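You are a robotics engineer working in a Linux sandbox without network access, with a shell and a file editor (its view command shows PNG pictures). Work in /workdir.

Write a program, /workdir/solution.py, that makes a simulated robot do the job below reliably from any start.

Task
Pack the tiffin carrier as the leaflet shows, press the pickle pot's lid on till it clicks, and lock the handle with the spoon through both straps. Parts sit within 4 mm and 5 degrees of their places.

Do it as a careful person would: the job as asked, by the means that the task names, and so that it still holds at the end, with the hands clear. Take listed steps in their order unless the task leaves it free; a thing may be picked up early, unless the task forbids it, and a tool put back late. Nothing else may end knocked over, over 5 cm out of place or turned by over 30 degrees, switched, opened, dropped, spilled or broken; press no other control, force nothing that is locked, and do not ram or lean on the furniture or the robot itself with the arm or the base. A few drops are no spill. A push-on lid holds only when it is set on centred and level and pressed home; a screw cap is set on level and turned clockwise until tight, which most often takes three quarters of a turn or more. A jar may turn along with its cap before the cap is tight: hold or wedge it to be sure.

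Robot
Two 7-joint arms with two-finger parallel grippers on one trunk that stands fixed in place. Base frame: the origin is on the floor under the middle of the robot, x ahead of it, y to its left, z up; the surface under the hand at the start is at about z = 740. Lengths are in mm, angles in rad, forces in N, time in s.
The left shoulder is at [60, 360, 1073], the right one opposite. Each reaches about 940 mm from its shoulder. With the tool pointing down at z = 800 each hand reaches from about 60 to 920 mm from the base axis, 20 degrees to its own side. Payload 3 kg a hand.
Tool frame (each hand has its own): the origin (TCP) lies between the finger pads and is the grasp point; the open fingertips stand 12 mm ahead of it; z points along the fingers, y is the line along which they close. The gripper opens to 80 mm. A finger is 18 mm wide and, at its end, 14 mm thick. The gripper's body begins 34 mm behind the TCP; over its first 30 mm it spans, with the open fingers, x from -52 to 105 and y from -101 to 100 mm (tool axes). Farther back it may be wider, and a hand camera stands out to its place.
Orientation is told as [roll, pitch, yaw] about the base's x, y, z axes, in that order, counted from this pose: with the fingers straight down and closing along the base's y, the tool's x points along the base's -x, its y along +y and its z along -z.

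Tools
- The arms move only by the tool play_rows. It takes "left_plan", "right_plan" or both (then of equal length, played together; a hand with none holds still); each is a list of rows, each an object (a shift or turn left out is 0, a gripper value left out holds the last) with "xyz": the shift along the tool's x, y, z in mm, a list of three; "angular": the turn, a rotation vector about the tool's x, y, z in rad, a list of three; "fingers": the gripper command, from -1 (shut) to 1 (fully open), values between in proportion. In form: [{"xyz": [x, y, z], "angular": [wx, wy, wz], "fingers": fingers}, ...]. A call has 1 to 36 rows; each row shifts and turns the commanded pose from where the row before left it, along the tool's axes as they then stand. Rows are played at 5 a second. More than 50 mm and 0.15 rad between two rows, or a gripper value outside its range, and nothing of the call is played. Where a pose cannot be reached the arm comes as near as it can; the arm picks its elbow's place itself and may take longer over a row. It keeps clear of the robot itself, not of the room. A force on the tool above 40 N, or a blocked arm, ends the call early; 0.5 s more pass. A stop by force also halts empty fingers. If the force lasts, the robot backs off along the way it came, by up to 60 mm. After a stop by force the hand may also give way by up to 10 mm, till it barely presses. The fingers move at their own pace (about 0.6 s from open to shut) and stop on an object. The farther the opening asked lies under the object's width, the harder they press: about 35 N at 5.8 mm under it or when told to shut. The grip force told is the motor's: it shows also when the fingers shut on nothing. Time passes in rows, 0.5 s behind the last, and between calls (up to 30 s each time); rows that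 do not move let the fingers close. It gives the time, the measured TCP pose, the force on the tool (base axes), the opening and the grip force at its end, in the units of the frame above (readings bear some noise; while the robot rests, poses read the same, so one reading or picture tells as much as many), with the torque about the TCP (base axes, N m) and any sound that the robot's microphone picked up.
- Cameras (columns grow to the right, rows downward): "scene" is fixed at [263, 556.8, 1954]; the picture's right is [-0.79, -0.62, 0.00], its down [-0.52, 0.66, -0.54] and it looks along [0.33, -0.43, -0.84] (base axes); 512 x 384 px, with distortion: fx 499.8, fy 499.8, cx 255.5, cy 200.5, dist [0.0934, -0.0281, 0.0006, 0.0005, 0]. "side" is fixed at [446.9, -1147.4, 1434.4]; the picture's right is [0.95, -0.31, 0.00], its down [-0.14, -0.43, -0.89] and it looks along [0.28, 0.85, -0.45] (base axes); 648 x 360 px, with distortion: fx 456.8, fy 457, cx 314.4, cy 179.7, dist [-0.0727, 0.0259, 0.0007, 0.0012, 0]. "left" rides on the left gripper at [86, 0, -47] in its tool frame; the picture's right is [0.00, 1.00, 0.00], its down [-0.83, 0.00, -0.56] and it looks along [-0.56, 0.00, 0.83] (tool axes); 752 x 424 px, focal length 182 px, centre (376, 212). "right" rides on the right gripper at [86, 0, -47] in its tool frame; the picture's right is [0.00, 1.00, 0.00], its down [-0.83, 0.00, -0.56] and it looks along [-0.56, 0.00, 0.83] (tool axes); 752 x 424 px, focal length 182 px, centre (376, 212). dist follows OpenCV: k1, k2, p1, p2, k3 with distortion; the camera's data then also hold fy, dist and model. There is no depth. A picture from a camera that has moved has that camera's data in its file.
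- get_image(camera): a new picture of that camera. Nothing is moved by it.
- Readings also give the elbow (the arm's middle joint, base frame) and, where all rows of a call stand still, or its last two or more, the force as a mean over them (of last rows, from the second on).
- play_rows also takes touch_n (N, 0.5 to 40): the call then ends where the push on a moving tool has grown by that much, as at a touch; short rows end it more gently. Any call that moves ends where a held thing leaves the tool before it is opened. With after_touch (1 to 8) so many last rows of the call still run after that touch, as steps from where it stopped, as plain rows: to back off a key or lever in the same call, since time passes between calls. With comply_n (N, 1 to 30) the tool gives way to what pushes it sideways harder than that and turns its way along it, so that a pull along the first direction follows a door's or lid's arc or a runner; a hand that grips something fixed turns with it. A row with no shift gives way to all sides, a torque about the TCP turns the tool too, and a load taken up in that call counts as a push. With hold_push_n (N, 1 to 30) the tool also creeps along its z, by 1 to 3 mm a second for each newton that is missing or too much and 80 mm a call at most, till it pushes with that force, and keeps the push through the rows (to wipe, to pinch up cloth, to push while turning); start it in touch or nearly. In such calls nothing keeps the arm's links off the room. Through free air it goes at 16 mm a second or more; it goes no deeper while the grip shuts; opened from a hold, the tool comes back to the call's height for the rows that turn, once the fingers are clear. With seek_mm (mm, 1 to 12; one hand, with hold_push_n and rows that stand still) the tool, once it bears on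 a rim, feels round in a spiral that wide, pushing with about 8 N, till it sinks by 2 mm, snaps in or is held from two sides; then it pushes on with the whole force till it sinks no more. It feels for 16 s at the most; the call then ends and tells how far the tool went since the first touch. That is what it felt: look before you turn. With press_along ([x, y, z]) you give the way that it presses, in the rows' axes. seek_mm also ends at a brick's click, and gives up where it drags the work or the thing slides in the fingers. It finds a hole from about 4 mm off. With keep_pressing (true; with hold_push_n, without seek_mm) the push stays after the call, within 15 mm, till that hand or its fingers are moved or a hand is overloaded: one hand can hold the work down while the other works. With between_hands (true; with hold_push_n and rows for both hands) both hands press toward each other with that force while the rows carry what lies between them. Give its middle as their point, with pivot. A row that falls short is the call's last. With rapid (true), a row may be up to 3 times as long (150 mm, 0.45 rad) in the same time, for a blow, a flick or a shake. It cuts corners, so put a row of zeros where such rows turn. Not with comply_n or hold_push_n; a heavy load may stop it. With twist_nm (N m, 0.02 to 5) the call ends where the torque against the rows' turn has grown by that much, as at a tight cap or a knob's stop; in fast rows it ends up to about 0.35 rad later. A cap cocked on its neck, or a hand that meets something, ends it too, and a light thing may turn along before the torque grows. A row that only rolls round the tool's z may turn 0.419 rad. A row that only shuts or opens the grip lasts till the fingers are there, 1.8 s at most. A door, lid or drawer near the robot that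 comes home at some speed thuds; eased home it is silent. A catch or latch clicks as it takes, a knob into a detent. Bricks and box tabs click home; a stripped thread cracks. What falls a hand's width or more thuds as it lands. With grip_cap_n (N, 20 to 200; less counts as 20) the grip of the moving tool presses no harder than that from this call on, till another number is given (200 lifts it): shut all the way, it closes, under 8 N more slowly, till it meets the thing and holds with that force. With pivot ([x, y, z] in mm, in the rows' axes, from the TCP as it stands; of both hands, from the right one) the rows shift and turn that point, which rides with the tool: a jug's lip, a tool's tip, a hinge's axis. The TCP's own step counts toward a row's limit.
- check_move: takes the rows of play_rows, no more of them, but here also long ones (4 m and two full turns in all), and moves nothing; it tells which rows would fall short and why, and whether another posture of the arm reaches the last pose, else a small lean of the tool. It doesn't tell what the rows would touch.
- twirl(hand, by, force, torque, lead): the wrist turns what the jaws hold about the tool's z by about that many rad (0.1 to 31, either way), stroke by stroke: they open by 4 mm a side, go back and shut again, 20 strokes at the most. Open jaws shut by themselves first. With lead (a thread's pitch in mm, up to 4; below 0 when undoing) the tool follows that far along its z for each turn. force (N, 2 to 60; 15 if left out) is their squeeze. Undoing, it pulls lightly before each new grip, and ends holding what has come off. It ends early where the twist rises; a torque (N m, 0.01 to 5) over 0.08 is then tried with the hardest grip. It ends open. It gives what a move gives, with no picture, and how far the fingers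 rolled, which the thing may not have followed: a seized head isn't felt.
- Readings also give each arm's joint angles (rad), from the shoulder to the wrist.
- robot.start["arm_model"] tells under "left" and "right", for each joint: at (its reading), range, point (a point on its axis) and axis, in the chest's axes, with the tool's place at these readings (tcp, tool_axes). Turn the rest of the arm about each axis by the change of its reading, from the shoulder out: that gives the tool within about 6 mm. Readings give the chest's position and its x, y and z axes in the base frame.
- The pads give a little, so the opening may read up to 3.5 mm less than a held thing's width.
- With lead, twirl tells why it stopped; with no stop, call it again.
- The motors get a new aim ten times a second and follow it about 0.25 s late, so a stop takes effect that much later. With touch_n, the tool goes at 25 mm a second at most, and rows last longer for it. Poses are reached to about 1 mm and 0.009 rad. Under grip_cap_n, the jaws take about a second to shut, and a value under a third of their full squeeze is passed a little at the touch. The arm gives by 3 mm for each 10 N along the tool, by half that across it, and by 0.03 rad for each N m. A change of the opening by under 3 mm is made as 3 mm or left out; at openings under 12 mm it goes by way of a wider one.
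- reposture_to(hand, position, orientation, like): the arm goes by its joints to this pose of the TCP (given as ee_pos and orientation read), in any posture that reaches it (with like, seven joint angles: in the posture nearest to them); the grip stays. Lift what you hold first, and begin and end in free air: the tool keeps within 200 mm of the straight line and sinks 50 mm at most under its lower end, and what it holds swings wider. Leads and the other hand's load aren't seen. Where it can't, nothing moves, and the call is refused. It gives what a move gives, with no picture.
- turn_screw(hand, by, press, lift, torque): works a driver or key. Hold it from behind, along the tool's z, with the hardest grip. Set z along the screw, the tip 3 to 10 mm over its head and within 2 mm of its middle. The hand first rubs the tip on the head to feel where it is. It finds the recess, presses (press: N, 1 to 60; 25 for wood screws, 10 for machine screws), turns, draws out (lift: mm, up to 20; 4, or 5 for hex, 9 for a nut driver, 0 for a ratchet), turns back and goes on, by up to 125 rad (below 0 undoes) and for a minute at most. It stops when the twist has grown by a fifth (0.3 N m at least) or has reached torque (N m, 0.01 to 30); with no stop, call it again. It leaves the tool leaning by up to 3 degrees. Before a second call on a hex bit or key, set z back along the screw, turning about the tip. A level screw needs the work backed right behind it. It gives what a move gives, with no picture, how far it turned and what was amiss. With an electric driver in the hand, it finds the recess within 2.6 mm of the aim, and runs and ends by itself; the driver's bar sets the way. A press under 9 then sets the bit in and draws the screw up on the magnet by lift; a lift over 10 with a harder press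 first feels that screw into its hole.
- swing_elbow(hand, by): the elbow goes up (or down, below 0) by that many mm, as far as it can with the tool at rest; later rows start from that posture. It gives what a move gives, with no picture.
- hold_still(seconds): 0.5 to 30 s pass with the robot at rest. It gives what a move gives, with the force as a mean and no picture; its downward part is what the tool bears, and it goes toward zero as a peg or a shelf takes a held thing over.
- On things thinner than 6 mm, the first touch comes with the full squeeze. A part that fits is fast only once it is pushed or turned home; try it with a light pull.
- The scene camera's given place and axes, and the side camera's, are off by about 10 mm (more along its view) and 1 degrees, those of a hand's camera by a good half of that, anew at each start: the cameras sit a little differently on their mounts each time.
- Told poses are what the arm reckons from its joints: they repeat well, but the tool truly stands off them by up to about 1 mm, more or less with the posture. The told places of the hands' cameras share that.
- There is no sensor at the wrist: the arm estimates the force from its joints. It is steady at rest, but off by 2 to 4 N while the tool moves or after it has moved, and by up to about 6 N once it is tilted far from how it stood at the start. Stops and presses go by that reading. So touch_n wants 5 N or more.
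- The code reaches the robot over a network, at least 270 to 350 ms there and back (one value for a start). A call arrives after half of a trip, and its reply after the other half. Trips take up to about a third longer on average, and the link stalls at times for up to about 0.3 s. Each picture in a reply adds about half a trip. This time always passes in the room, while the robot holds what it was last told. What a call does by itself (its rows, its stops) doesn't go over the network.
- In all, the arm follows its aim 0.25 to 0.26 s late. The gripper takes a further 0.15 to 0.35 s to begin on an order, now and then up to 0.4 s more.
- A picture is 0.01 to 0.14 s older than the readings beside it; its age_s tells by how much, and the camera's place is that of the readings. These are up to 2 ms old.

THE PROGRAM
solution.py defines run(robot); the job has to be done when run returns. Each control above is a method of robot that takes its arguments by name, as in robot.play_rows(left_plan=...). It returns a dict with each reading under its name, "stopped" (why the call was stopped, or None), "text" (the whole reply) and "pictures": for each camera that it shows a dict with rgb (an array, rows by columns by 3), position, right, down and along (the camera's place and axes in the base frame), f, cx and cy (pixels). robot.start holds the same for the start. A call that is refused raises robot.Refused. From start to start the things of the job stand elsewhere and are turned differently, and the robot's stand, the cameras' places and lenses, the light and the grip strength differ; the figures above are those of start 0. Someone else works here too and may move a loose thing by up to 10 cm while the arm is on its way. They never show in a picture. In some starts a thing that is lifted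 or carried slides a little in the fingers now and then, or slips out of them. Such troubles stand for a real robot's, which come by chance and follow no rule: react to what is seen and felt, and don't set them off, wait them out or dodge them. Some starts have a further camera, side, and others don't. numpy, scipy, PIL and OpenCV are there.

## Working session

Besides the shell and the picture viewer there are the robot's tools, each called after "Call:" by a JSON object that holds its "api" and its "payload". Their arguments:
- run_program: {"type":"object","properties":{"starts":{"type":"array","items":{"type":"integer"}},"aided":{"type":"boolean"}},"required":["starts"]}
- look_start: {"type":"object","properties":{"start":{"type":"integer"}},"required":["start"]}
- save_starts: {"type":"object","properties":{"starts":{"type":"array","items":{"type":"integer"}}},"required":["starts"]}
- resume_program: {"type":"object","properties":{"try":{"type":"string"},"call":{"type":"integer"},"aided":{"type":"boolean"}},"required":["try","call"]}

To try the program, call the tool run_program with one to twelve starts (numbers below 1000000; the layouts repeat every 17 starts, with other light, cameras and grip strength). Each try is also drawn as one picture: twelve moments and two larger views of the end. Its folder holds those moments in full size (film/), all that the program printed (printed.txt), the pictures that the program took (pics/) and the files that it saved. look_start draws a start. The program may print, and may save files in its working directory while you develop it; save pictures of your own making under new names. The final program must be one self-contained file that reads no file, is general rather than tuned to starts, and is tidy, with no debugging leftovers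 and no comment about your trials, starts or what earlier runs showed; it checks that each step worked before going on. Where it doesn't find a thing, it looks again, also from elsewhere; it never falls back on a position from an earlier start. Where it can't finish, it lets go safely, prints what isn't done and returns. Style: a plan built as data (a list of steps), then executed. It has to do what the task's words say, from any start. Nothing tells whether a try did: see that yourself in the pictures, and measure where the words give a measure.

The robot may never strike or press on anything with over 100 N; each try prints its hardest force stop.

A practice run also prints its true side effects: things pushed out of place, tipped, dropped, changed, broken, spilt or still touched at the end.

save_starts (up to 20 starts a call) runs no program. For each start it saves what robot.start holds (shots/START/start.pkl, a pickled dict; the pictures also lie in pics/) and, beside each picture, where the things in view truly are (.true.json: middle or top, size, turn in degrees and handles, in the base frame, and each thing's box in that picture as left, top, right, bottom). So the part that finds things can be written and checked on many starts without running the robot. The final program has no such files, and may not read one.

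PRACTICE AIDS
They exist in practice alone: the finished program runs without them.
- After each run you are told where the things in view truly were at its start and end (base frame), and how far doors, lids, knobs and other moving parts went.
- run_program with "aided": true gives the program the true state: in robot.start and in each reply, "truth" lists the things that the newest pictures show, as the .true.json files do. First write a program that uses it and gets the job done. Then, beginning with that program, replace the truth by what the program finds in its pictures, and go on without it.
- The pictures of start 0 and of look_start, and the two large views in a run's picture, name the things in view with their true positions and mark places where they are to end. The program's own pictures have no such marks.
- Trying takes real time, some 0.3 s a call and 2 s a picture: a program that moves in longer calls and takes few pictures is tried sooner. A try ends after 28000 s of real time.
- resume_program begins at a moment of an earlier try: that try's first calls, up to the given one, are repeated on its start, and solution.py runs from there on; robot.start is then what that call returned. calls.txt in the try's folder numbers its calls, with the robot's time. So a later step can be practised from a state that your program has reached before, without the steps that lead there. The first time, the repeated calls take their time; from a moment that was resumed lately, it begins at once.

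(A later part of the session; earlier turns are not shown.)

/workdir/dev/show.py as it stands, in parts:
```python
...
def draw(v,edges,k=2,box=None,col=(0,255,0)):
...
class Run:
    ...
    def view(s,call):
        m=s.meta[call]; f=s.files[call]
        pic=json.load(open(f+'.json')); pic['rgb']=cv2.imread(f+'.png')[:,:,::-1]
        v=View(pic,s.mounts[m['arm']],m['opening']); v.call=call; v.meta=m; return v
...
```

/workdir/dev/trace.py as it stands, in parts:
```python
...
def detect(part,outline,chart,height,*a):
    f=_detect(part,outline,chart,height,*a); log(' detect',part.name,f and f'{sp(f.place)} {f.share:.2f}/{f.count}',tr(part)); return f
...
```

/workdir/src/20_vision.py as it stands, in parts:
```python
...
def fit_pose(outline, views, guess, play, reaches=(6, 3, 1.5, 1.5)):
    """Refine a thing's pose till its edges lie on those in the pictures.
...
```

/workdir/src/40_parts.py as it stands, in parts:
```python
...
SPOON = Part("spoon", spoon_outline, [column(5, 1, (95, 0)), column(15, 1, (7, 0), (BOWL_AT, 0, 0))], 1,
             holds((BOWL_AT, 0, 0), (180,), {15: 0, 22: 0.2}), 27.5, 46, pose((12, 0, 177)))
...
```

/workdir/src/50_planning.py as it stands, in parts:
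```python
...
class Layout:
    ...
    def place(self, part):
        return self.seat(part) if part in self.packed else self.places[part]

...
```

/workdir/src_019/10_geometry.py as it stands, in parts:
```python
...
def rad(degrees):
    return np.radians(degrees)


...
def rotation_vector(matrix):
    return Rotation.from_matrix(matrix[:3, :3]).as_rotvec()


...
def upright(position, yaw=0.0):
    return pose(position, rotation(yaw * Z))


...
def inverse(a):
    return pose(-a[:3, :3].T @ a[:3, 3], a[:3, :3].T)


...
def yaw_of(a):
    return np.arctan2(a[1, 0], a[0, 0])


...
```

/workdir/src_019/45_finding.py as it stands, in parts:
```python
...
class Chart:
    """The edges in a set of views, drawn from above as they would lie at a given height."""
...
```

```bash
cd /workdir && cat src/60_packer.py src/70_plan.py
```

```text
# ---------------------------------------------------------------- the work

TABLE = 740.0
WORK_AREA = (450, -750), (1150, 750)
OVERHEAD = 250.0
# x, y, z, yaw and lean of the left tool for the first views; the right one mirrors them.
SURVEY = [(600, 200, 1080, 0, 0), (700, 250, 1020, -60, 0), (650, 100, 1030, 0, -20),
          (640, 230, 1020, 60, 0), (560, 300, 1020, 0, 20), (690, 200, 1030, -90, -20)]
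ATTEMPTS = 10


def seated(part, seat, place):
    off = inverse(seat) @ place
    turned = part.turns != ROUND and abs(yaw_of(off)) > rad(5)
    return norm(off[:2, 3]) < 3.5 and abs(off[2, 3]) < 3.5 and tilt_of(off) < rad(3.5) and not turned


class Packer:
    """The robot at work: what it knows of the table, what it holds and what it can do."""

    def __init__(self, robot):
        self.arms = [Arm(robot, "left"), Arm(robot, "right")]
        self.layout = Layout(TABLE)
        self.load = None        # the transfer under way
        self.astray = []        # parts that are not where the layout has them

    # Moving.

    def go(self, arm, target):
        """Move an arm through the room."""
        if self.load:
            part, held = self.load.part, inverse(self.load.grip)
            poses = way(arm, target, self.layout, [part], load_balls(part, held) if arm is self.load.arm else NOTHING)
        else:
            poses = way(arm, target, self.layout)
        self.expect_free(arm.play(poses))

    @staticmethod
    def expect_free(stopped):
        if stopped:
            raise Trouble(f"a move ended early ({stopped})")

    def park(self, arm):
        if gap(arm.aim, arm.home)[0] > 20:
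            self.go(arm, arm.home)
            if arm.wound:
                arm.unwind()

    def other(self, arm):
        return self.arms[arm is self.arms[0]]

    def rise(self, arm, height, spare=6.0):
        """Up, till the TCP is this high over the table, and back only as far as the arm's reach demands."""
        target = within_reach(arm, raised(arm.aim, self.layout.table + height), spare)
        self.expect_free(arm.move(target, pace=STEADY))

    # Finding things.

    def calibrate(self, arm):
        """Views of the table, from which the arm also learns how its camera sits."""
        self.park(self.other(arm))
        views = []
        for shift in (0, 50):
            for x, y, z, yaw, lean in SURVEY:
                self.go(arm, tool_pose((x - shift, arm.side * (y + shift), z), arm.side * rad(yaw), rad(lean)))
                views.append(arm.look())
            mount = calibrate_mount(views)
            if mount is not None:
                arm.mount = mount
                return views
        raise Trouble(f"the views of the {arm.name} camera disagree")

    def views_of(self, x, y):
        """Views of a point of the table from three sides."""
        point = np.array([x, y, self.layout.table])
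        arm = min(self.arms, key=lambda arm: norm(arm.shoulder - point))
        self.park(self.other(arm))
        arm.play([arm.aim], 80)
        away, views = point - arm.shoulder, []
        for turn, elevation in ((0, 70), (-50, 55), (50, 55)):
            tool = look_pose(point, 330, np.arctan2(away[1], away[0]) + rad(turn), rad(elevation))
            self.go(arm, within_reach(arm, raised(tool, self.layout.table + OVERHEAD), 20))
            views.append(arm.look())
        return views

    def outline(self, part):
        return carrier_outline(self.layout.packed) if part is FRAME else part.outline

    def spot(self, part, chart, fallen=False):
        """Whether the chart shows the part, upright or perhaps fallen over.  If so, its place is noted."""
        found = []
        for form in forms(part) if fallen else [part]:
            height = self.layout.table + SPOON_OVER_REST * (form is SPOON)
            fit = detect(form, self.outline(form), chart, height)
            if fit:
                found.append((fit.merit, form, upright((*fit.place[:2, 3], height), yaw_of(fit.place))))
        if found:
            self.layout = self.layout.moved(*max(found, key=lambda find: find[0])[1:])
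        return bool(found)

    def search(self, part):
        """Look for a part round where it was last, then from other places all over the table."""
        if self.layout.form_of(part):
            last = self.layout.places[self.layout.form_of(part)][:2, 3]
            views = self.views_of(*last)
            if self.spot(part, Chart(views, last - 230, last + 230), True) or self.spot_in_frame(part, views):
                return
        for x in (720, 860):
            views = [view for y in (450, 150, -150, -450) for view in self.views_of(x, y)]
            if self.spot(part, Chart(views, *WORK_AREA), True):
                return
        raise Trouble(f"the {part.name} is not to be seen")

    def spot_in_frame(self, part, views):
        """Whether the views show the part at its seat, or nearly.  If so, that is noted."""
        if part is FRAME:
            return False
        seat = self.layout.seat(part)
        fit = self.locate(part, views, seat)
        if fit.share < 0.62:
            return False
        self.layout = self.layout.packing(part) if seated(part, seat, fit.place) else self.layout.moved(part, fit.place)
        return True

    def locate(self, part, views, guess):
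        """The fit of a part that may lie askew, leaving out what the straps hide."""
        if self.layout.in_frame(part, guess):
            straps = [carry(self.layout.places[FRAME], cloud) for cloud in FRAME.body()[1:]]
            views = [view.past([carry(inverse(view.tool), strap) for strap in straps]) for view in views]
        return fit_pose(part.outline, views, guess, (3, 3, 4, 0.08, 0.08, 0 if part.turns == ROUND else 0.08))

    def lost(self, part, why):
        if forms(part)[0] not in self.astray:
            self.astray.append(forms(part)[0])
        return Trouble(f"the {part.name} {why}")

    # Taking and carrying.

    def take(self, move):
        """Close in on a part, looking again at each height, and lift it a little."""
        arm, part, place, views = move.arm, move.part, move.source, []
        play = (6, 6, 2, *[0.04 * self.layout.in_frame(part, place)] * 2, 0 if part.turns == ROUND else 0.08)
        self.park(self.other(arm))
        if arm.wound:
            self.park(arm)
        arm.play([arm.aim], part.gape)
        for height in (110, 45, 0):
            tool = shifted(place @ move.grip, height * Z)
            if not views:
                self.go(arm, within_reach(arm, tool))
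            elif arm.move(tool, pace=STEADY if height else SLOW, **{} if height else {"touch_n": 8}):
                if gap(arm.tool, tool)[0] > 4:
                    self.layout.failed.append((arm, move.hold))
                    raise self.lost(part, "could not be reached")
            views.append(arm.look())
            fits = {form: fit_pose(form.outline, views, place, play) for form in forms(part)}
            form, fit = max(fits.items(), key=lambda item: item[1].merit)
            if form is not part and fit.share > 0.6:
                self.layout = self.layout.moved(form, place)
                raise Trouble(f"the {part.name} lies the other way up")
            fit = fits[part]
            if displacement(part, fit.place, place) > 12 or not confirms(views[-1], part.outline, fit.place):
                raise self.lost(part, "is not where it was")
            place = pose((*fit.place[:2, 3], place[2, 3]), fit.place[:3, :3])
        self.layout = self.layout.moved(part, place)
        arm.set_opening(0)
        self.load = replace(move, source=place)
        self.expect_held()
        self.expect_free(arm.move(shifted(arm.aim, 14 * Z), pace=SLOW))
        self.measure_grip()
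        if displacement(part, inverse(self.load.grip), inverse(move.grip)) > 6:
            raise Trouble(f"the {part.name} has slid in the fingers")

    def expect_held(self):
        if not self.load.arm.grips(self.load.part.width):
            raise Trouble(f"the {self.load.part.name} is not in the fingers")

    def measure_grip(self, noise=0.0):
        """Look how the load lies in the fingers.

        Returns the view and whether the load has moved by more than the noise; only then is its grip changed.
        """
        load = self.load
        self.expect_held()
        view, held, slid = load.arm.look(), inverse(load.grip), False
        if load.part is not SPOON:
            fit = held_pose(load.part, view, held)
            if fit.share < 0.3:
                raise Trouble(f"the {load.part.name} hangs askew in the fingers")
            slid = displacement(load.part, fit.place, held) > noise
            if slid:
                held, load.grip = fit.place, inverse(fit.place)
        return view.past([carry(held, cloud) for cloud in load.part.body()]), slid

    def bring(self, place, pace=SLOW):
        """Move the load straight to a pose.  Returns whether it met something on the way."""
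        stopped = self.load.arm.move(place @ self.load.grip, pace=pace, touch_n=6.5)
        self.expect_held()
        return bool(stopped)

    def let_go(self, target):
        """Lower the load till it stands, open the fingers and withdraw them.  Returns where it is seen to be."""
        arm, part = self.load.arm, self.load.part
        self.bring(shifted(target, -7 * Z), CREEP)
        down, self.load = arm.aim, None
        self.layout = self.layout.moved(part, target)
        for attempt in range(3):
            if attempt:     # it may cling to a finger
                arm.move(down, pace=SLOW, touch_n=6.5)
                arm.set_opening(0)
            arm.set_opening(part.gape)
            self.expect_free(arm.move(shifted(down, 14 * Z), pace=SLOW))
            views = [arm.look()]
            fit = self.locate(part, views, target)
            if fit.share > 0.4 and fit.place[2, 3] < target[2, 3] + 8:
                break
        height = down[2, 3] - self.layout.table
        for rise in (40, max(75, OVERHEAD - height) if self.layout.in_frame(part, target) else 75):
            self.rise(arm, height + rise)
            views.append(arm.look())
        fit = self.locate(part, views, target)
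        if fit.share < 0.45:
            raise self.lost(part, "is not where it was set down")
        return fit.place

    def set_on_table(self, target):
        arm, part = self.load.arm, self.load.part
        self.go(arm, shifted(target, 14 * Z) @ self.load.grip)
        with contextlib.suppress(Trouble):
            self.measure_grip()
        self.bring(shifted(target, 7 * Z))
        place = self.let_go(target)
        self.layout = self.layout.moved(part, upright((*place[:2, 3], target[2, 3]), yaw_of(place)))

    # Turning a fallen part over.

    def hand_over(self):
        """Pass the load through the air to the other hand, which takes it the right way up."""
        giver, part = self.load.arm, forms(self.load.part)[0]
        taker = self.other(giver)
        cost, giving, taking, hold = meeting(self.load.part, self.load.grip, giver, taker)
        if not np.isfinite(cost):
            raise Trouble(f"the {taker.name} hand cannot get at the {part.name}")
        tools = {giver: giving, taker: taking}
        taker.play([taker.aim], part.gape)
        for arm, tool in tools.items():
            self.go(arm, pointing_down(drawn_back(tool, APART)))
        try:
            for arm, tool in tools.items():
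                self.expect_free(arm.move(drawn_back(tool, APART), drawn_back(tool, 30), pace=STEADY))
                self.expect_free(arm.move(tool, pace=SLOW, touch_n=10))
            taker.set_opening(0)
            if not taker.grips(part.width):
                raise Trouble(f"the {taker.name} hand has missed the {part.name}")
            self.layout = self.layout.moved(part, self.load.source)
            self.load = replace(self.load, part=part, arm=taker, hold=hold, grip=hold.grip, source=None)
        finally:
            self.part_hands(tools)

    def part_hands(self, tools):
        """Open the empty hand, draw both hands back from the poses in which they meet and point them down."""
        arms = [self.other(self.load.arm), self.load.arm]
        arms[0].set_opening(max(arms[0].opening + 14, 26))
        for distance, arm in itertools.product((50, APART), arms):
            way_out = distance - gap(arm.aim, tools[arm])[0]
            if way_out > 5:
                self.expect_free(arm.move(drawn_back(arm.aim, way_out), pace=STEADY))
        for arm in arms:
            self.expect_free(arm.move(pointing_down(arm.aim), pace=STEADY))
        self.park(arms[0])

    def stand_up(self, part):
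        """See to it that a part stands upright."""
        form = self.layout.form_of(part)
        if form is not part:
            move = self.layout.pick_up(self.arms, form)
            if not move:
                raise Trouble(f"no arm can get at the fallen {part.name}")
            self.take(move)
            self.hand_over()
            self.measure_grip()
            self.put_back()

    # Setting parts in.

    def gauge(self, views, target):
        """The load's seat as these views show it, from the frame or from the part that takes it."""
        layout, part = self.layout, self.load.part
        base = {POT: SALAD, POT_LID: POT}.get(part, FRAME)
        guess = shifted(layout.place(base), (target - layout.seat(part))[:3, 3])
        fit = fit_pose(self.outline(base), views, guess, (4, 4, 2, 0, 0, 0.04 * (base is FRAME)))
        if fit.share < 0.4 or norm((fit.place - guess)[:3, 3]) > 10:
            raise self.lost(FRAME, "is not where it was")
        seen = upright((*fit.place[:2, 3], guess[2, 3]), yaw_of(fit.place))
        if base is FRAME:
            self.layout = layout.moved(FRAME, seen)
        return seen @ inverse(guess) @ target

    def line_up(self, target, clear):
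        """Look into the frame from beside and from above, and hold the load over its seat.  Returns the seat."""
        arm = self.load.arm
        over = shifted(target, (clear + 6) * Z) @ self.load.grip
        off_axis = inverse(self.load.grip)[1, 3]
        side = np.sign(off_axis if abs(off_axis) > 20 else np.dot(over[:3, 1], (arm.aim - over)[:3, 3]) or 1)
        self.go(arm, within_reach(arm, over @ pose(70 * side * Y)))
        views = [self.measure_grip()[0]]
        for height in (clear + 6, clear):
            target = self.gauge(views, target)
            self.expect_free(arm.move(shifted(target, height * Z) @ self.load.grip, pace=STEADY))
            views.append(self.measure_grip(2.5)[0])
        return self.gauge(views, target)

    def lower(self, target, clear):
        """Let the load down between the straps, stage by stage.  Returns whether it met nothing."""
        for height in [clear - depth for depth in (12, 28, 46, 66, 116) if clear - depth > 15] + [9]:
            if self.bring(shifted(target, height * Z)) or self.measure_grip(3.5)[1]:
                return False
        return True

    def set_in(self, target):
        """Bring the load over the frame, line it up and lower it into its seat."""
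        arm, part = self.load.arm, self.load.part
        clear = self.layout.table + STRAP_TOP + 6 - target[2, 3]
        for _ in range(3):
            target = self.line_up(target, clear)
            height = arm.aim[2, 3] - self.layout.table
            if self.lower(target, clear):
                place = self.let_go(target)
                if not seated(part, target, place):
                    self.layout = self.layout.moved(part, place)
                    raise Trouble(f"the {part.name} is not seated")
                self.layout = self.layout.packing(part)
                return
            self.rise(arm, height + 6)
        raise Trouble(f"the {part.name} does not go in")

    # Threading the spoon.

    def watch(self, watcher, poses, frame):
        """Measure spoon and straps from the side.  Returns the frame's pose and the last view."""
        holder, views = self.load.arm, []
        if gap(watcher.aim, poses[-1])[0] < gap(watcher.aim, poses[0])[0]:
            poses = poses[::-1]
        for tool in poses:
            self.go(watcher, tool)
            views.append(watcher.look())
        straps = fit_pose(top_outline, views, frame, (4, 4, 3, 0, 0, 0.04))
        if straps.share < 0.3:
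            raise self.lost(FRAME, "is not where it was")
        tool = holder.look().tool
        spoon = fit_pose(SPOON.outline, views, tool @ inverse(self.load.grip), (3, 3, 3, 0.02, 0.06, 0.04))
        if spoon.share < 0.4:
            raise Trouble("the spoon hangs askew in the fingers")
        self.load.grip = inverse(spoon.place) @ tool
        return straps.place, views[-1]

    def thread(self, watcher, frame, view):
        """Push the spoon through both slots, as long as the straps stand still.  Returns whether it is through."""
        holder = self.load.arm

        def straps(view):
            return fit_pose(top_outline, [view], frame, (5, 0, 0, 0, 0, 0)).place

        at_rest = straps(view)
        for tip in (65, 56, 46, 20, -20, -55, -64, -74, -88):
            stopped = holder.move(spoon_pose(frame, tip) @ self.load.grip, pace=Pace(3, 0.01), touch_n=6.5)
            self.expect_held()
            holder.look()
            if stopped or gap(at_rest, straps(watcher.look()))[0] > 2:
                holder.move(spoon_pose(frame, 80) @ self.load.grip, pace=SLOW)
                return False
        return True

    # The steps of the plan.

    def survey(self):
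        views = [view for arm in self.arms for view in self.calibrate(arm)]
        chart = Chart(views, *WORK_AREA)
        self.spot(LEAFLET, chart)
        for part in [FRAME] + CONTENTS:
            if not self.spot(part, chart):
                self.search(part)
        spoon = self.layout.places[SPOON]
        self.layout.fixtures = [SPOON_REST.at(shifted(spoon, -SPOON_OVER_REST * Z))]
        footprints = np.vstack([solid.underside() for solid in self.layout.solids(LEAFLET)])
        self.layout.worktop = cv2.convexHull(footprints[:, :2].astype(np.float32))[:, 0]

    def place_frame(self):
        move = self.layout.frame_move(self.arms)
        if move:
            self.take(move)
            self.set_on_table(move.target)

    def pack(self, part):
        for _ in range(3):
            if part in self.layout.packed:
                return
            self.stand_up(part)
            move = self.layout.next_transfer(self.arms, part)
            if not move:
                break
            self.take(move)
            (self.set_in if self.layout.in_frame(part, move.target) else self.set_on_table)(move.target)
        if part not in self.layout.packed:
            raise Trouble(f"no arm can bring the {part.name} to its place")

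    def press(self, part):
        """Press with both fingertips, harder and harder, till the lid clicks."""
        self.pack(part)
        if self.clicked():
            return
        options = []
        for arm, hold in itertools.product(self.arms, part.holds):
            grip = pose((0, 0, part.solids[0].top + FINGERTIP), hold.grip[:3, :3])
            place, cost = self.layout.stance(arm, part, grip, self.layout.seat(part))
            options.append((cost + 3 * hold.cost + gap(arm.aim, place @ grip)[0] / 100, arm, grip, place))
        _, arm, grip, place = min(options, key=lambda option: option[0])
        self.park(self.other(arm))
        views = []
        for height in (70, 25):
            self.go(arm, shifted(place @ grip, height * Z))
            arm.set_opening(14)
            views.append(arm.look())
            fit = fit_pose(part.outline, views, place, (4, 4, 2, 0, 0, 0))
            if not confirms(views[-1], part.outline, fit.place):
                raise self.lost(FRAME, "is not where it was")
        tool = pose((*fit.place[:2, 3], place[2, 3]), place[:3, :3]) @ grip
        arm.move(shifted(tool, 7 * Z), pace=SLOW, touch_n=6.5)
        arm.move(shifted(tool, -6 * Z), pace=CREEP, touch_n=6.5)
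        for force in (10, 15, 20, 25, 30, 30):
            if not self.clicked():
                arm.play([arm.aim] * 6, hold_push_n=force, press_along=(-Z @ tool[:3, :3]).tolist())
        arm.move(shifted(arm.aim, 25 * Z), pace=STEADY)
        arm.look()
        self.rise(arm, tool[2, 3] - self.layout.table + 45)
        if not self.clicked():
            self.layout = self.layout.moved(part, fit.place).unpacking(part)
            raise Trouble(f"the {part.name} does not click")

    def clicked(self):
        return any(sound in arm.sounds for arm in self.arms for sound in ("snap", "click"))

    def lock(self, part):
        """One hand threads the spoon through the straps while the other one's camera watches."""
        move = self.layout.next_transfer(self.arms, part)
        if not move:
            raise Trouble("no arm can bring the spoon to the straps")
        holder, watcher = move.arm, self.other(move.arm)
        frame = move.target @ inverse(part.seat)
        self.layout = self.layout.moved(FRAME, frame)
        self.take(move)
        self.go(holder, within_reach(holder, spoon_pose(frame, 110) @ self.load.grip))
        frame = self.gauge([self.measure_grip()[0]], move.target) @ inverse(part.seat)
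        self.bring(spoon_pose(frame, 80))
        tools = np.array([spoon_pose(frame, tip) @ self.load.grip for tip in (80, -88)])
        poses = self.layout.watch_poses(watcher, frame, STRAP_AT, holder, tools)
        if len(poses) < 2:
            raise Trouble("the other hand has no room to watch the spoon")
        watcher.play([watcher.aim], 80)
        for allowed in (1.5, 1.5, 2, 2.5, 3, 3.5):
            frame, view = self.watch(watcher, poses, frame)
            if displacement(part, holder.aim @ inverse(self.load.grip), spoon_pose(frame, 80)) > allowed:
                self.bring(spoon_pose(frame, 80))
            elif self.thread(watcher, frame, view):
                break
        else:
            raise Trouble("the spoon does not go through the straps")
        holder.set_opening(part.gape)
        self.load = None
        self.layout = self.layout.packing(part)
        self.rise(holder, OVERHEAD)
        fit = fit_pose(part.outline, [watcher.look()], frame @ part.seat, (3, 1, 2, 0, 0.02, 0.01))
        if fit.share < 0.3 or gap(fit.place, frame @ part.seat)[0] > 4:
            self.layout = self.layout.unpacking(part)
            raise self.lost(part, "is not in the straps")

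    def withdraw(self):
        for arm in self.arms:
            self.park(arm)

    # After a trouble.

    def put_back(self):
        """Set the load down where it came from, or on the nearest free spot."""
        load = self.load
        places = [] if load.source is None or self.layout.in_frame(load.part, load.source) else [load.source]
        spots = self.layout.free_spots(load.part, 20, 30)[0]
        places += [upright(spot) for spot in spots[np.argsort(norm(spots - load.arm.aim[:3, 3]))]]
        for place in places:
            place, cost = self.layout.stance(load.arm, load.part, load.grip, place)
            if np.isfinite(cost):
                return self.set_on_table(place)
        raise Trouble(f"there is no room for the {load.part.name}")

    def recover(self):
        """Empty the hands, lift them clear and look for what has gone astray."""
        if self.load:
            arm, part = self.load.arm, self.load.part
            arm.play([arm.aim])
            if arm.grips(part.width):
                self.park(self.other(arm))
                self.put_back()
            else:
                below = arm.aim @ inverse(self.load.grip)
                self.layout = self.layout.moved(part, upright((*below[:2, 3], self.layout.table), yaw_of(below)))
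                self.load = None
                self.astray.append(forms(part)[0])
                arm.set_opening(part.gape)
        for arm in self.arms:
            self.rise(arm, OVERHEAD, 25)
        while self.astray:
            self.search(self.astray[0])
            if self.astray.pop(0) is FRAME and not self.layout.packed:
                self.place_frame()

    def carry_out(self, step):
        """Try a step till it has worked.  Returns whether it has."""
        for attempt in range(ATTEMPTS):
            try:
                if attempt:
                    self.recover()
                step.action(self, *step.parts)
                return True
            except Trouble as trouble:
                print(f"Trying to {step.words}: {trouble}.")
        return False

    def give_up(self):
        """Let go of any load as safely as may be and take the hands away."""
        self.astray = []
        for action in (self.recover, self.withdraw):
            try:
                action()
            except Trouble as trouble:
                print(f"While leaving the work: {trouble}.")


# ---------------------------------------------------------------- the plan

@dataclass
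class Step:
    words: str
    action: callable
    parts: tuple = ()


PLAN = [
    Step("find the parts", Packer.survey),
    Step("stand the frame where both hands reach it", Packer.place_frame),
    Step("set the rice tin in the frame", Packer.pack, (RICE,)),
    Step("set the curry tin on the rice tin", Packer.pack, (CURRY,)),
    Step("set the salad tin on the curry tin", Packer.pack, (SALAD,)),
    Step("set the pickle pot in the salad tin", Packer.pack, (POT,)),
    Step("lay the pot's lid on the pot", Packer.pack, (POT_LID,)),
    Step("press the pot's lid on till it clicks", Packer.press, (POT_LID,)),
    Step("lay the tiffin lid on the salad tin", Packer.pack, (LID,)),
    Step("slip the handle over both straps", Packer.pack, (HANDLE,)),
    Step("lock the handle with the spoon", Packer.lock, (SPOON,)),
    Step("take the hands away", Packer.withdraw),
]


def run(robot):
    packer = Packer(robot)
    for number, step in enumerate(PLAN):
        if not packer.carry_out(step):
            packer.give_up()
            print("Not done: " + "; ".join(left.words for left in PLAN[number:]) + ".")
            return
    print("The tiffin carrier is packed and locked.")
```

```bash
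cd /workdir && cat dev/build.py dev/trace.py dev/show.py dev/x4.py dev/summ.py dev/slips.py dev/ed.py; ls runs/024_start21 runs/024_start21/pics | head -80
```

```text
import glob,sys,base64,pickle
# build.py [extra files...]  -> solution.py
s=''.join(open(f).read() for f in sorted(glob.glob('/workdir/src/*.py')))
for f in sys.argv[1:]:
    if f.endswith('.st'):
        b=open(f,'rb').read(); s+='\nSTATE=%r\n'%base64.b64encode(b); print('resume at call',pickle.loads(b)['call'])
    elif '=' in f: s+='\n'+f+'\n'
    else: s+='\n'+open(f).read()
compile(s,'solution.py','exec')
open('/workdir/solution.py','w').write(s.rstrip('\n')+'\n')
# ---- development tracing (never part of the final file)
import pickle, sys, time, base64
np.set_printoptions(precision=2,suppress=True,linewidth=200)
LOG=open('log.txt','w'); CALLS=[0]; TRUE={}; NOW=[0]; PK=[None]; META={}; JOINTS=[]; STATE=None; AT=0; PRE=None; UPTO=99
NAMES={'tiffin frame':FRAME,'chicken rice tin':RICE,'curry tin':CURRY,'salad tin':SALAD,'pickle pot':POT,'pickle pot lid':POT_LID,'tiffin lid':LID,'tiffin handle':HANDLE,'tiffin spoon':SPOON,'leaflet':LEAFLET}
BYNAME={p.name:p for p in NAMES.values()}
def log(*a): print(f'[{CALLS[0]} {NOW[0]:.0f}s]',*a,file=LOG,flush=True)
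def sp(P): return f"{P[:3,3].round(1)} y{np.degrees(yaw_of(P)):.1f} t{np.degrees(tilt_of(P)):.1f}"
def sd(A,B):
    d=inverse(A)@B; return f"{d[:3,3].round(1)} {np.degrees(rotation_vector(d)).round(1)}"
def tr(part):
    t=TRUE.get([n for n,p in NAMES.items() if p.name==part.name][0])
    return f"TRUE {[int(x) for x in t['centre']]} z{t['foot_top_z'][0]:.0f} y{t['yaw']:.0f} t{t['tilt']}" if t else ''
def take_truth(r):
    t=r.get('truth')
    if isinstance(t,dict): t=t.get('things',[])
    for k in t or []:
        o=TRUE.get(k['name']); pk=PK[0]
        if o and (norm(np.subtract(o['centre'],k['centre']))>2.5 or abs(o['tilt']-k['tilt'])>1) and not (pk and pk.load and forms(pk.load.part)[0] is NAMES.get(k['name'])):
            log('   MOVED',k['name'],o['centre'],k['centre'],'yaw',o['yaw'],k['yaw'],'tilt',k['tilt'])
        TRUE[k['name']]=k
robot_model={n:[[-2.86234, 2.86234], [-1.72788, 1.72788], [-2.86234, 2.86234], [0.10472, 3.03687], [-2.86234, 2.86234], [-0.57596, 3.12414], [-3.64774, 2.07694]] for n in('left','right')}
def spy(robot):
    def note(r):
        CALLS[0]+=1; NOW[0]=r.get('time_s',NOW[0]); take_truth(r)
        if r.get('heard'): log('   HEARD',r['heard'])
        if r.get('stopped'): log('   STOP',r['stopped'][:70],r['left_ee_pos'],r['right_ee_pos'])
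        return r
    class R:
        start=robot.start; Refused=robot.Refused
        def get_image(s,**k): return note(robot.get_image(**k))
        def play_rows(s,**k):
            r=note(robot.play_rows(**k))
            for n in('left','right'):
                j=r[n+'_joint angles']; m=robot_model[n]
                if n+'_plan' in k: JOINTS.append((CALLS[0],n,j,r[n+'_ee_pos'],r[n+'_orientation']))
                if n+'_plan' in k and min(min(a-lo,hi-a) for a,(lo,hi) in zip(j,m))<.15: log('   LIMIT',n,j)
            return r
        def reposture_to(s,**k):
            r=note(robot.reposture_to(**k)); log('   REPOSTURE',k['hand'],[a for a in PK[0].arms if a.name==k['hand']][0].reading[k['hand']+'_joint angles'],r[k['hand']+'_joint angles'],r[k['hand']+'_ee_pos'],r[k['hand']+'_orientation']); return r
    take_truth(robot.start); return R()
_look=Arm.look
def look(self):
    v=_look(self); v.call=CALLS[0]; pk=PK[0]
    META[v.call]=dict(arm=self.name,mount=self.mount,opening=v.opening,load=(pk.load.part.name,pk.load.grip,pk.load.arm.name) if pk.load else None,
                      places={p.name:P for p,P in pk.layout.places.items()},packed=[p.name for p in pk.layout.packed],truth=dict(TRUE))
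    return v
Arm.look=look
_play=Arm.play
def play(self,poses,*a,**k):
    want=poses[-1]; s=_play(self,poses,*a,**k)
    if s=='fell short': log('   SHORT',self.name,'want',sp(want),'is',sp(self.tool),'spare',self.spare_reach(want),self.wrist_turn(want),self.reading[self.name+'_joint angles'],[l[:300] for l in self.reading['text'].split('\n') if not l.startswith(('time','left','right','chest'))])
    return s
Arm.play=play
_fit=fit_pose; FITS=[]
def fit_pose(outline,views,guess,play,*a):
    f=_fit(outline,views,guess,play,*a); fr=sys._getframe(1); who=fr.f_code.co_name
    if who not in('fit','detect'):
        if who=='<dictcomp>': who='take'; fr=fr.f_back
        part=fr.f_locals.get('base') or fr.f_locals.get('part')
        if who=='confirms': 
            if f.share<.7: log('     confirms',f'{f.share:.2f}/{f.count}')
        else: log('  ',who,getattr(outline,'__name__','').replace('_outline',''),'d',sd(guess,f.place),f'{f.share:.2f}/{f.count}',sp(f.place),tr(part) if isinstance(part,Part) else '')
        FITS.append((CALLS[0],who,[v.call for v in views],guess,f.place,play))
    return f
_held=held_pose
def held_pose(part,view,before):
    f=_held(part,view,before); pk=PK[0]
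    log('   held',sd(before,f.place),f'{f.share:.2f}/{f.count} disp{displacement(part,f.place,before):.1f} o{view.opening} at',sp(view.tool@before),tr(part)); return f
_detect=detect
def detect(part,outline,chart,height,*a):
    f=_detect(part,outline,chart,height,*a); log(' detect',part.name,f and f'{sp(f.place)} {f.share:.2f}/{f.count}',tr(part)); return f
_take=Packer.take
def take(self,m):
    log('TAKE',m.part.name,m.arm.name,'lean',-np.degrees(np.arcsin(m.grip[2,0])).round(),f'cost {m.cost:.1f} to',sp(m.target)); return _take(self,m)
Packer.take=take
def _tinit(self,*a): Exception.__init__(self,*a); log('TROUBLE',*a)
Trouble.__init__=_tinit
def checkpoint(pk,n):
    L=pk.layout
    st=dict(call=CALLS[0],step=n,arms=[{k:v for k,v in a.__dict__.items() if k not in('robot','reading')} for a in pk.arms],TRUE=TRUE,
            L=dict(table=L.table,places={p.name:P for p,P in L.places.items()},packed=[p.name for p in L.packed],fixtures=[f.__dict__ for f in L.fixtures],worktop=L.worktop))
    pickle.dump(st,open(f'state_{n}.st','wb'))
def run(robot):
    robot=spy(robot); first=0
    if STATE:
        st=pickle.loads(base64.b64decode(STATE)); pk=Packer.__new__(Packer); pk.arms=[]; pk.load=None; pk.astray=[]
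        for d in st['arms']:
            a=Arm.__new__(Arm); a.__dict__.update(d); a.robot=robot; a.reading=robot.start; pk.arms.append(a)
        d=st['L']; pk.layout=Layout(d['table'],{BYNAME[n]:P for n,P in d['places'].items()},tuple(BYNAME[n] for n in d['packed']),[Solid(**f) for f in d['fixtures']],d['worktop'])
        CALLS[0]=st['call']; TRUE.update(st['TRUE']); first=st['step']
    else: pk=Packer(robot)
    PK[0]=pk
    try:
        if AT:
            CALLS[0]=AT
            for a in pk.arms: a.aim=a.tool
        if PRE: exec(PRE,globals(),dict(pk=pk))
        for n,step in list(enumerate(PLAN))[first:UPTO]:
            log('=====',n,step.words); t=time.process_time()
            if not pk.carry_out(step):
                pk.give_up(); print('Not done:',step.words); log('GAVE UP'); return
            for a in pk.arms[:1]: a.play([a.aim])
            checkpoint(pk,n+1)
        log('DONE'); print('done')
    finally:
        pickle.dump(dict(META=META,FITS=FITS,JOINTS=JOINTS,mounts={a.name:a.mount for a in pk.arms}),open('meta.pk','wb'))
exec(open('/workdir/dev/lib.py').read())
def draw(v,edges,k=2,box=None,col=(0,255,0)):
    x0,y0,x1,y1=box or (0,0,752,424)
    im=cv2.resize(v.rgb[y0:y1,x0:x1,::-1],None,fx=k,fy=k,interpolation=cv2.INTER_CUBIC)
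    for e in edges:
        uv=v.project(e.points); uv=uv[np.isfinite(uv).all(1)]
        for q in uv:
            q=((q-(x0,y0)+.5)*k-.5).round().astype(int)
            if 0<=q[0]<im.shape[1]-1 and 0<=q[1]<im.shape[0]-1: im[q[1]:q[1]+1+(k>3),q[0]:q[0]+1+(k>3)]=col
    return np.ascontiguousarray(im[::-1,::-1])
def ol(outline,v,P): return [e.at(P) for e in outline(carry(inverse(P),v.eye))]
def G(run,n): return load(glob.glob(f'/workdir/runs/{run}*/{n:02d}_*.pkl')[0])
import re
def views_of(run):
    """(number, tag, part name, view) for a run of x2"""
    txt=open(f'/workdir/runs/{run}/log.txt').read()
    marks=[(int(m.group(2)),m.group(1)) for m in re.finditer(r'===== (.*?) (?:left|right) lean .*\[(\d+)\]',txt)]
    out=[]
    for f in glob.glob(f'/workdir/runs/{run}/[0-9]*_*.pkl'):
        n,tag=f.split('/')[-1][:-4].split('_'); n=int(n)
        out.append((n,tag,[p for k,p in marks if k<n][-1],f))
    return sorted(out)
def frame_truth(run):
    txt=open(f'/workdir/runs/{run}/log.txt').read()
    m=re.search(r'base .*TRUE c\[(.*?), (.*?), 837.0\] z.*yaw(.*?) tilt',txt)
    return upright((float(m.group(1)),float(m.group(2)),740),rad(float(m.group(3))))
def around(v,p,w,h):
    c=v.project(np.asarray(p,float)).round().astype(int); x0=int(np.clip(c[0]-w//2,0,752-w)); y0=int(np.clip(c[1]-h//2,0,424-h))
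    return (x0,y0,x0+w,y0+h)
BYNAME={p.name:p for p in [FRAME,LEAFLET]+CONTENTS}
class Run:
    def __init__(s,name):
        s.dir=glob.glob(f'/workdir/runs/{name}*')[0]; d=pickle.load(open(s.dir+'/meta.pk','rb')); s.meta=d['META']; s.fits=d['FITS']; s.mounts=d['mounts']
        fs=sorted((f[:-5] for f in glob.glob(s.dir+'/pics/*.json') if '000_' not in f and 'true' not in f),key=lambda f:int(f.split('/')[-1].split('_')[0])); s.files=dict(zip(sorted(s.meta)[::-1],fs[::-1]))
    def view(s,call):
        m=s.meta[call]; f=s.files[call]
        pic=json.load(open(f+'.json')); pic['rgb']=cv2.imread(f+'.png')[:,:,::-1]
        v=View(pic,s.mounts[m['arm']],m['opening']); v.call=call; v.meta=m; return v
    def fit(s,call,who=None): return [f for f in s.fits if f[0]==call and who in(None,f[1])][0]
def exp(pk):
    L,R=pk.arms
    mv=pk.layout.transfer([R],LID,pk.layout.places[LID]); pk.take(mv)
    tool=pose((600,-20,1070),rotation(np.pi/2*X)@TOOL_DOWN)
    pk.go(R,pointing_down(drawn_back(tool,100))); R.move(drawn_back(tool,100),tool,pace=STEADY)
    P=R.aim@inverse(pk.load.grip); log('lid',P)
    base=pose((600,-20+26,1070),rotation(-np.pi/2*X)@TOOL_DOWN)
    L.play([L.aim],80); pk.go(L,pointing_down(drawn_back(base,170)))
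    for d in (170,110,60):
        L.move(drawn_back(base,d),pace=STEADY); L.look(); log('under',d,R.look().tool@inverse(pk.load.grip))
    L.move(drawn_back(base,200),pointing_down(drawn_back(base,200)),pace=STEADY); pk.park(L)
    R.move(drawn_back(tool,100),pointing_down(drawn_back(tool,100)),pace=STEADY)
    pk.put_back()
    mv=pk.layout.transfer([R],SPOON,pk.layout.places[SPOON]); pk.take(mv)
    pk.go(R,upright((780,-120,740+22),rad(-70))@pk.load.grip); R.set_opening(50); pk.load=None
    pk.rise(R,120); R.look(); pk.rise(R,250); pk.views_of(780,-120); log(tr(SPOON), TRUE['tiffin spoon'])
import sys,re,glob
for d in sys.argv[1:]:
    try: L=open(d+'/log.txt').read().split('\n')
    except: continue
    lo={}
    for l in L:
        m=re.match(r'\[\d+ \d+s\] +(take|held|gauge|locate|watch|thread|lock|press|detect) .*? (\d\.\d\d)/(\d+)',l)
        if m: lo[m.group(1)]=min(lo.get(m.group(1),1),float(m.group(2)))
    print('##',d.split('/')[1],L[-2][:40],' '.join(f'{k}{v:.2f}' for k,v in lo.items()))
    for l in L:
        if any(k in l for k in('TROUBLE','SHORT','left the tool','GAVE','REPOSTURE')) or ('MOVED' in l and '-m' in sys.argv): print('  ',l[:190]) if 'ended early (stopped' not in l else 0
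import glob,re,sys
for d in sys.argv[1:]:
    L=open(d+'/log.txt').read().split('\n'); take=''
    for i,l in enumerate(L):
        if 'TAKE' in l: take=l
        if 'left the tool' in l and 'STOP' in l or 'not in the fingers' in l or 'has slid' in l:
            nxt=[x for x in L[i:i+12] if 'TRUE' in x][:1]
            m=re.findall(r'\[[-\d., ]+\]',l)
            print(d.split('/')[1],take[:36],'|',l[:11],'slid' if 'slid' in l else l[20:38],m[-1 if 'right' in take else -2] if 'STOP' in l else '', nxt[0][nxt[0].index('TRUE'):] if nxt else '')
def ed(f,*pairs):
    f=f if f.startswith(('dev/','/')) else __import__('glob').glob(f'/workdir/src/{f}*')[0]; s=open(f).read()
    for a,b in zip(pairs[::2],pairs[1::2]):
        if isinstance(a,tuple):
            i=s.index(a[0]); j=s.index(a[1],i+1) if a[1] else len(s); s=s[:i]+b+s[j:]
        else:
            assert s.count(a)==1,(s.count(a),a); s=s.replace(a,b)
    open(f,'w').write(s)
runs/024_start21:
calls.txt
film
film.png
log.txt
meta.pk
pics
printed.txt
solution.py

runs/024_start21/pics:
286_right.json
286_right.png
288_right.json
288_right.png
290_right.json
290_right.png
294_right.json
294_right.png
301_left.json
301_left.png
302_right.json
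302_right.png
304_left.json
304_left.png
305_right.json
305_right.png
307_left.json
307_left.png
308_right.json
308_right.png
314_right.json
314_right.png
320_right.json
320_right.png
322_right.json
322_right.png
324_right.json
324_right.png
328_right.json
328_right.png
330_right.json
330_right.png
332_right.json
332_right.png
336_right.json
336_right.png
341_right.json
341_right.png
346_right.json
346_right.png
348_right.json
348_right.png
350_right.json
350_right.png
```

```bash
cd /workdir && tail -30 runs/024_start21/log.txt | cut -c1-220; cat > /tmp/v.py <<'E'
exec(open('/workdir/dev/show.py').read())
r=Run('024_start21')
print(sorted(r.meta))
ims=[cv2.imread(f'/workdir/runs/024_start21/pics/{n}.png') for n in ('301_left','304_left','307_left','341_right','346_right','348_right')]
cv2.imwrite('/workdir/view/a.png',np.vstack([np.hstack(ims[i:i+2]) for i in (0,2,4)]))
E
python3 /tmp/v.py
```

```text
[251 408s]    take lid d [-0.2  0.2  1.1] [0. 0. 0.] 1.00/132 [ 627.2 -118.1  741.1] y20.0 t0.0 TRUE [627, -119, 754] z740 y-166 t0
[253 410s]    take lid d [-0.  -0.   0.9] [0. 0. 0.] 1.00/264 [ 627.2 -118.1  740.9] y20.0 t0.0 TRUE [627, -119, 754] z740 y-166 t0
[255 413s]    take lid d [ 0.1 -0.1  0.8] [0. 0. 0.] 0.96/353 [ 627.3 -118.1  740.8] y20.0 t0.0 TRUE [627, -119, 754] z740 y-166 t0
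[259 418s]    held [-0.4 -0.  -1. ] [-0.1 -0.1 -0. ] 0.96/80 disp1.2 o27.0 at [ 628.3 -117.4  754.1] y20.1 t0.1 TRUE [627, -118, 767] z753 y-166 t0
[261 428s] lid [[   1.      0.     -0.    599.59]
 [  -0.      0.     -1.      5.54]
 [  -0.      1.      0.   1069.96]
 [   0.      0.      0.      1.  ]]
[266 437s] under 170 [[   1.      0.01   -0.    600.2 ]
 [  -0.      0.01   -1.      4.63]
 [  -0.01    1.      0.01 1069.38]
 [   0.      0.      0.      1.  ]]
[269 439s] under 110 [[   1.      0.01   -0.    600.29]
 [  -0.      0.01   -1.      4.74]
 [  -0.01    1.      0.01 1069.38]
 [   0.      0.      0.      1.  ]]
[272 441s] under 60 [[   1.      0.01   -0.    600.21]
 [  -0.      0.01   -1.      4.52]
 [  -0.01    1.      0.01 1069.48]
 [   0.      0.      0.      1.  ]]
[277 460s]    held [-0.  0. -0.] [ 0. -0.  0.] 0.97/81 disp0.0 o27.0 at [ 628.  -115.5  754.1] y20.1 t0.5 TRUE [627, -116, 767] z753 y-166 t0
[279 465s]    STOP stopped in row 10 (right hand): the force on the tool changed by as mu [418.9, 448.1, 1081.9] [627.6, -118.1, 765.4]
[283 469s]    locate lid d [-0.3 -0.4  0.7] [-0.  -0.2  0. ] 0.96/108 [ 627.2 -118.6  740.7] y20.0 t0.2 TRUE [627, -119, 754] z740 y-166 t0
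[287 472s]    locate lid d [-0.4 -0.5  0.7] [-0.  -0.2  0. ] 0.99/372 [ 627.2 -118.7  740.7] y20.0 t0.2 TRUE [627, -119, 754] z740 y-166 t0
[287 472s] TAKE spoon right lean 15.0 cost 9.9 to [584.6  98.7 760.5] y-76.2 t0.0
[290 477s]    take spoon d [1.4 1.3 2. ] [0.  0.  0.1] 1.00/157 [586.3  97.7 762.5] y-76.1 t0.0 TRUE [585, 98, 759] z756 y-76 t0
[292 479s]    take spoon d [-0.1 -0.1  1.4] [0. 0. 0.] 1.00/314 [586.2  97.8 761.9] y-76.1 t0.0 TRUE [585, 98, 759] z756 y-76 t0
[294 482s]    take spoon d [-0.3  0.   1.1] [0. 0. 0.] 0.95/452 [586.1  98.1 761.6] y-76.1 t0.0 TRUE [585, 98, 759] z756 y-76 t0
[311 510s] TRUE [778, -121, 742] z738 y-70 t1 {'name': 'tiffin spoon', 'centre': [778.0, -121.0, 742.0], 'size': [200.0, 29.0, 6.0], 'yaw': -70.0, 'tilt': 1, 'foot_top_z': [738.0, 746.0]}
[311 510s] DONE
[251, 253, 255, 259, 265, 266, 268, 269, 271, 272, 277, 283, 285, 287, 290, 292, 294, 298, 303, 307, 309, 311]
```

View /workdir/view/a.png

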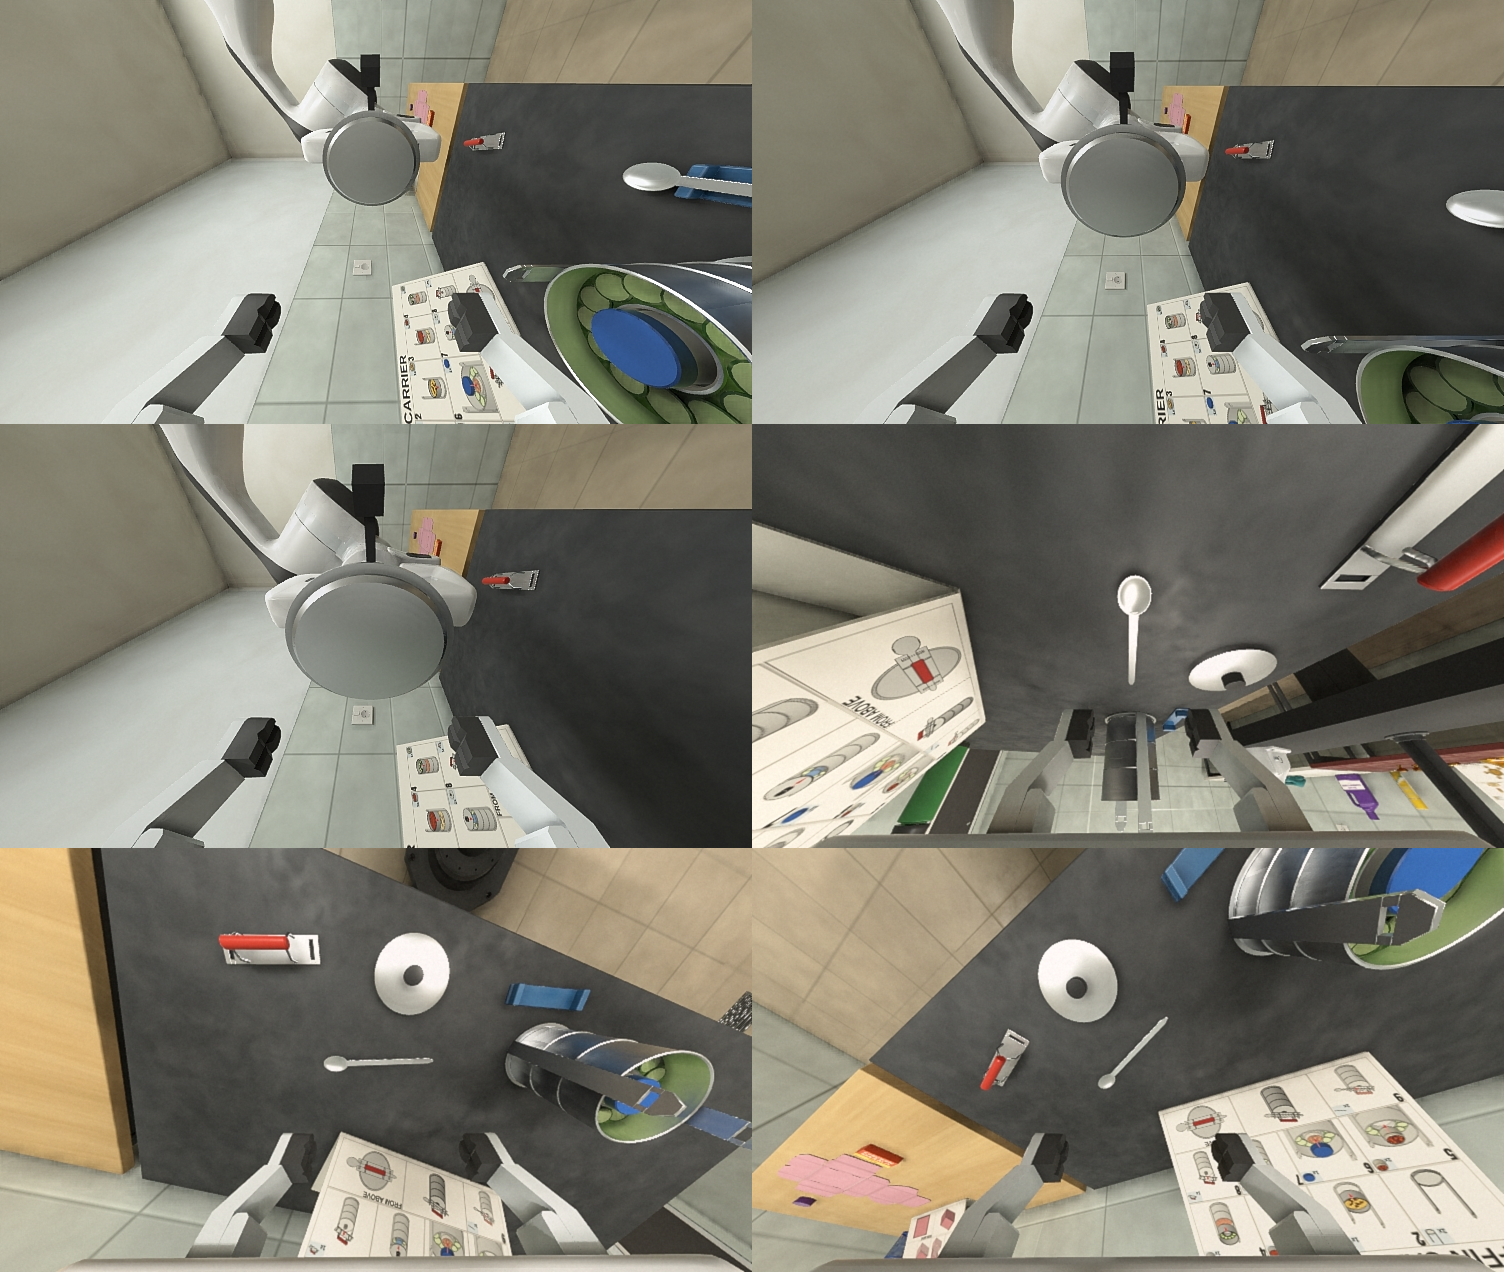

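```bash
cd /workdir && cat > /tmp/v.py <<'E'
exec(open('/workdir/dev/show.py').read())
r=Run('024_start21')
vs=[r.view(c) for c in (303,307,309,311)]
g=upright((778,-121,745),rad(-70))
for play in [(5,5,5,.05,.05,.05),(5,5,5,0,0,.05)]:
    f=fit_pose(spoon_outline,vs,g,play); print(f.place[:3,3],np.degrees(rotation_vector(inverse(g)@f.place)),f.share,f.count)
import time;t=time.time()
ch=Chart(vs[1:],np.array([778,-121])-230,np.array([778,-121])+230)
for h in (744,745,760.5):
    f=detect(SPOON,spoon_outline,ch,h); print(h,f and (f.place[:3,3],np.degrees(yaw_of(f.place)),f.share,f.count))
print(time.time()-t)
ims=[]
for c in (292,294,298,303):
    v=r.view(c); ims.append(draw(v,[],4,(376-90,80,376+90,330)))
cv2.imwrite('/workdir/view/a.png',np.hstack(ims))
E
python3 /tmp/v.py
```

```text
[ 778.817 -120.454  744.555] [ 3.321 -0.659  0.398] 0.9890625 621
[ 778.711 -120.382  744.927] [0.    0.    0.541] 0.965625 610
744 (array([ 778.43 , -120.479,  745.518]), np.float64(-69.34763602274192), 0.9875, 468)
745 (array([ 778.356, -120.481,  745.691]), np.float64(-69.34623400658114), 0.9875, 468)
760.5 (array([ 769.789, -112.932,  758.523]), np.float64(-69.32786528342731), 0.6791666666666667, 326)
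2.2017345428466797
```

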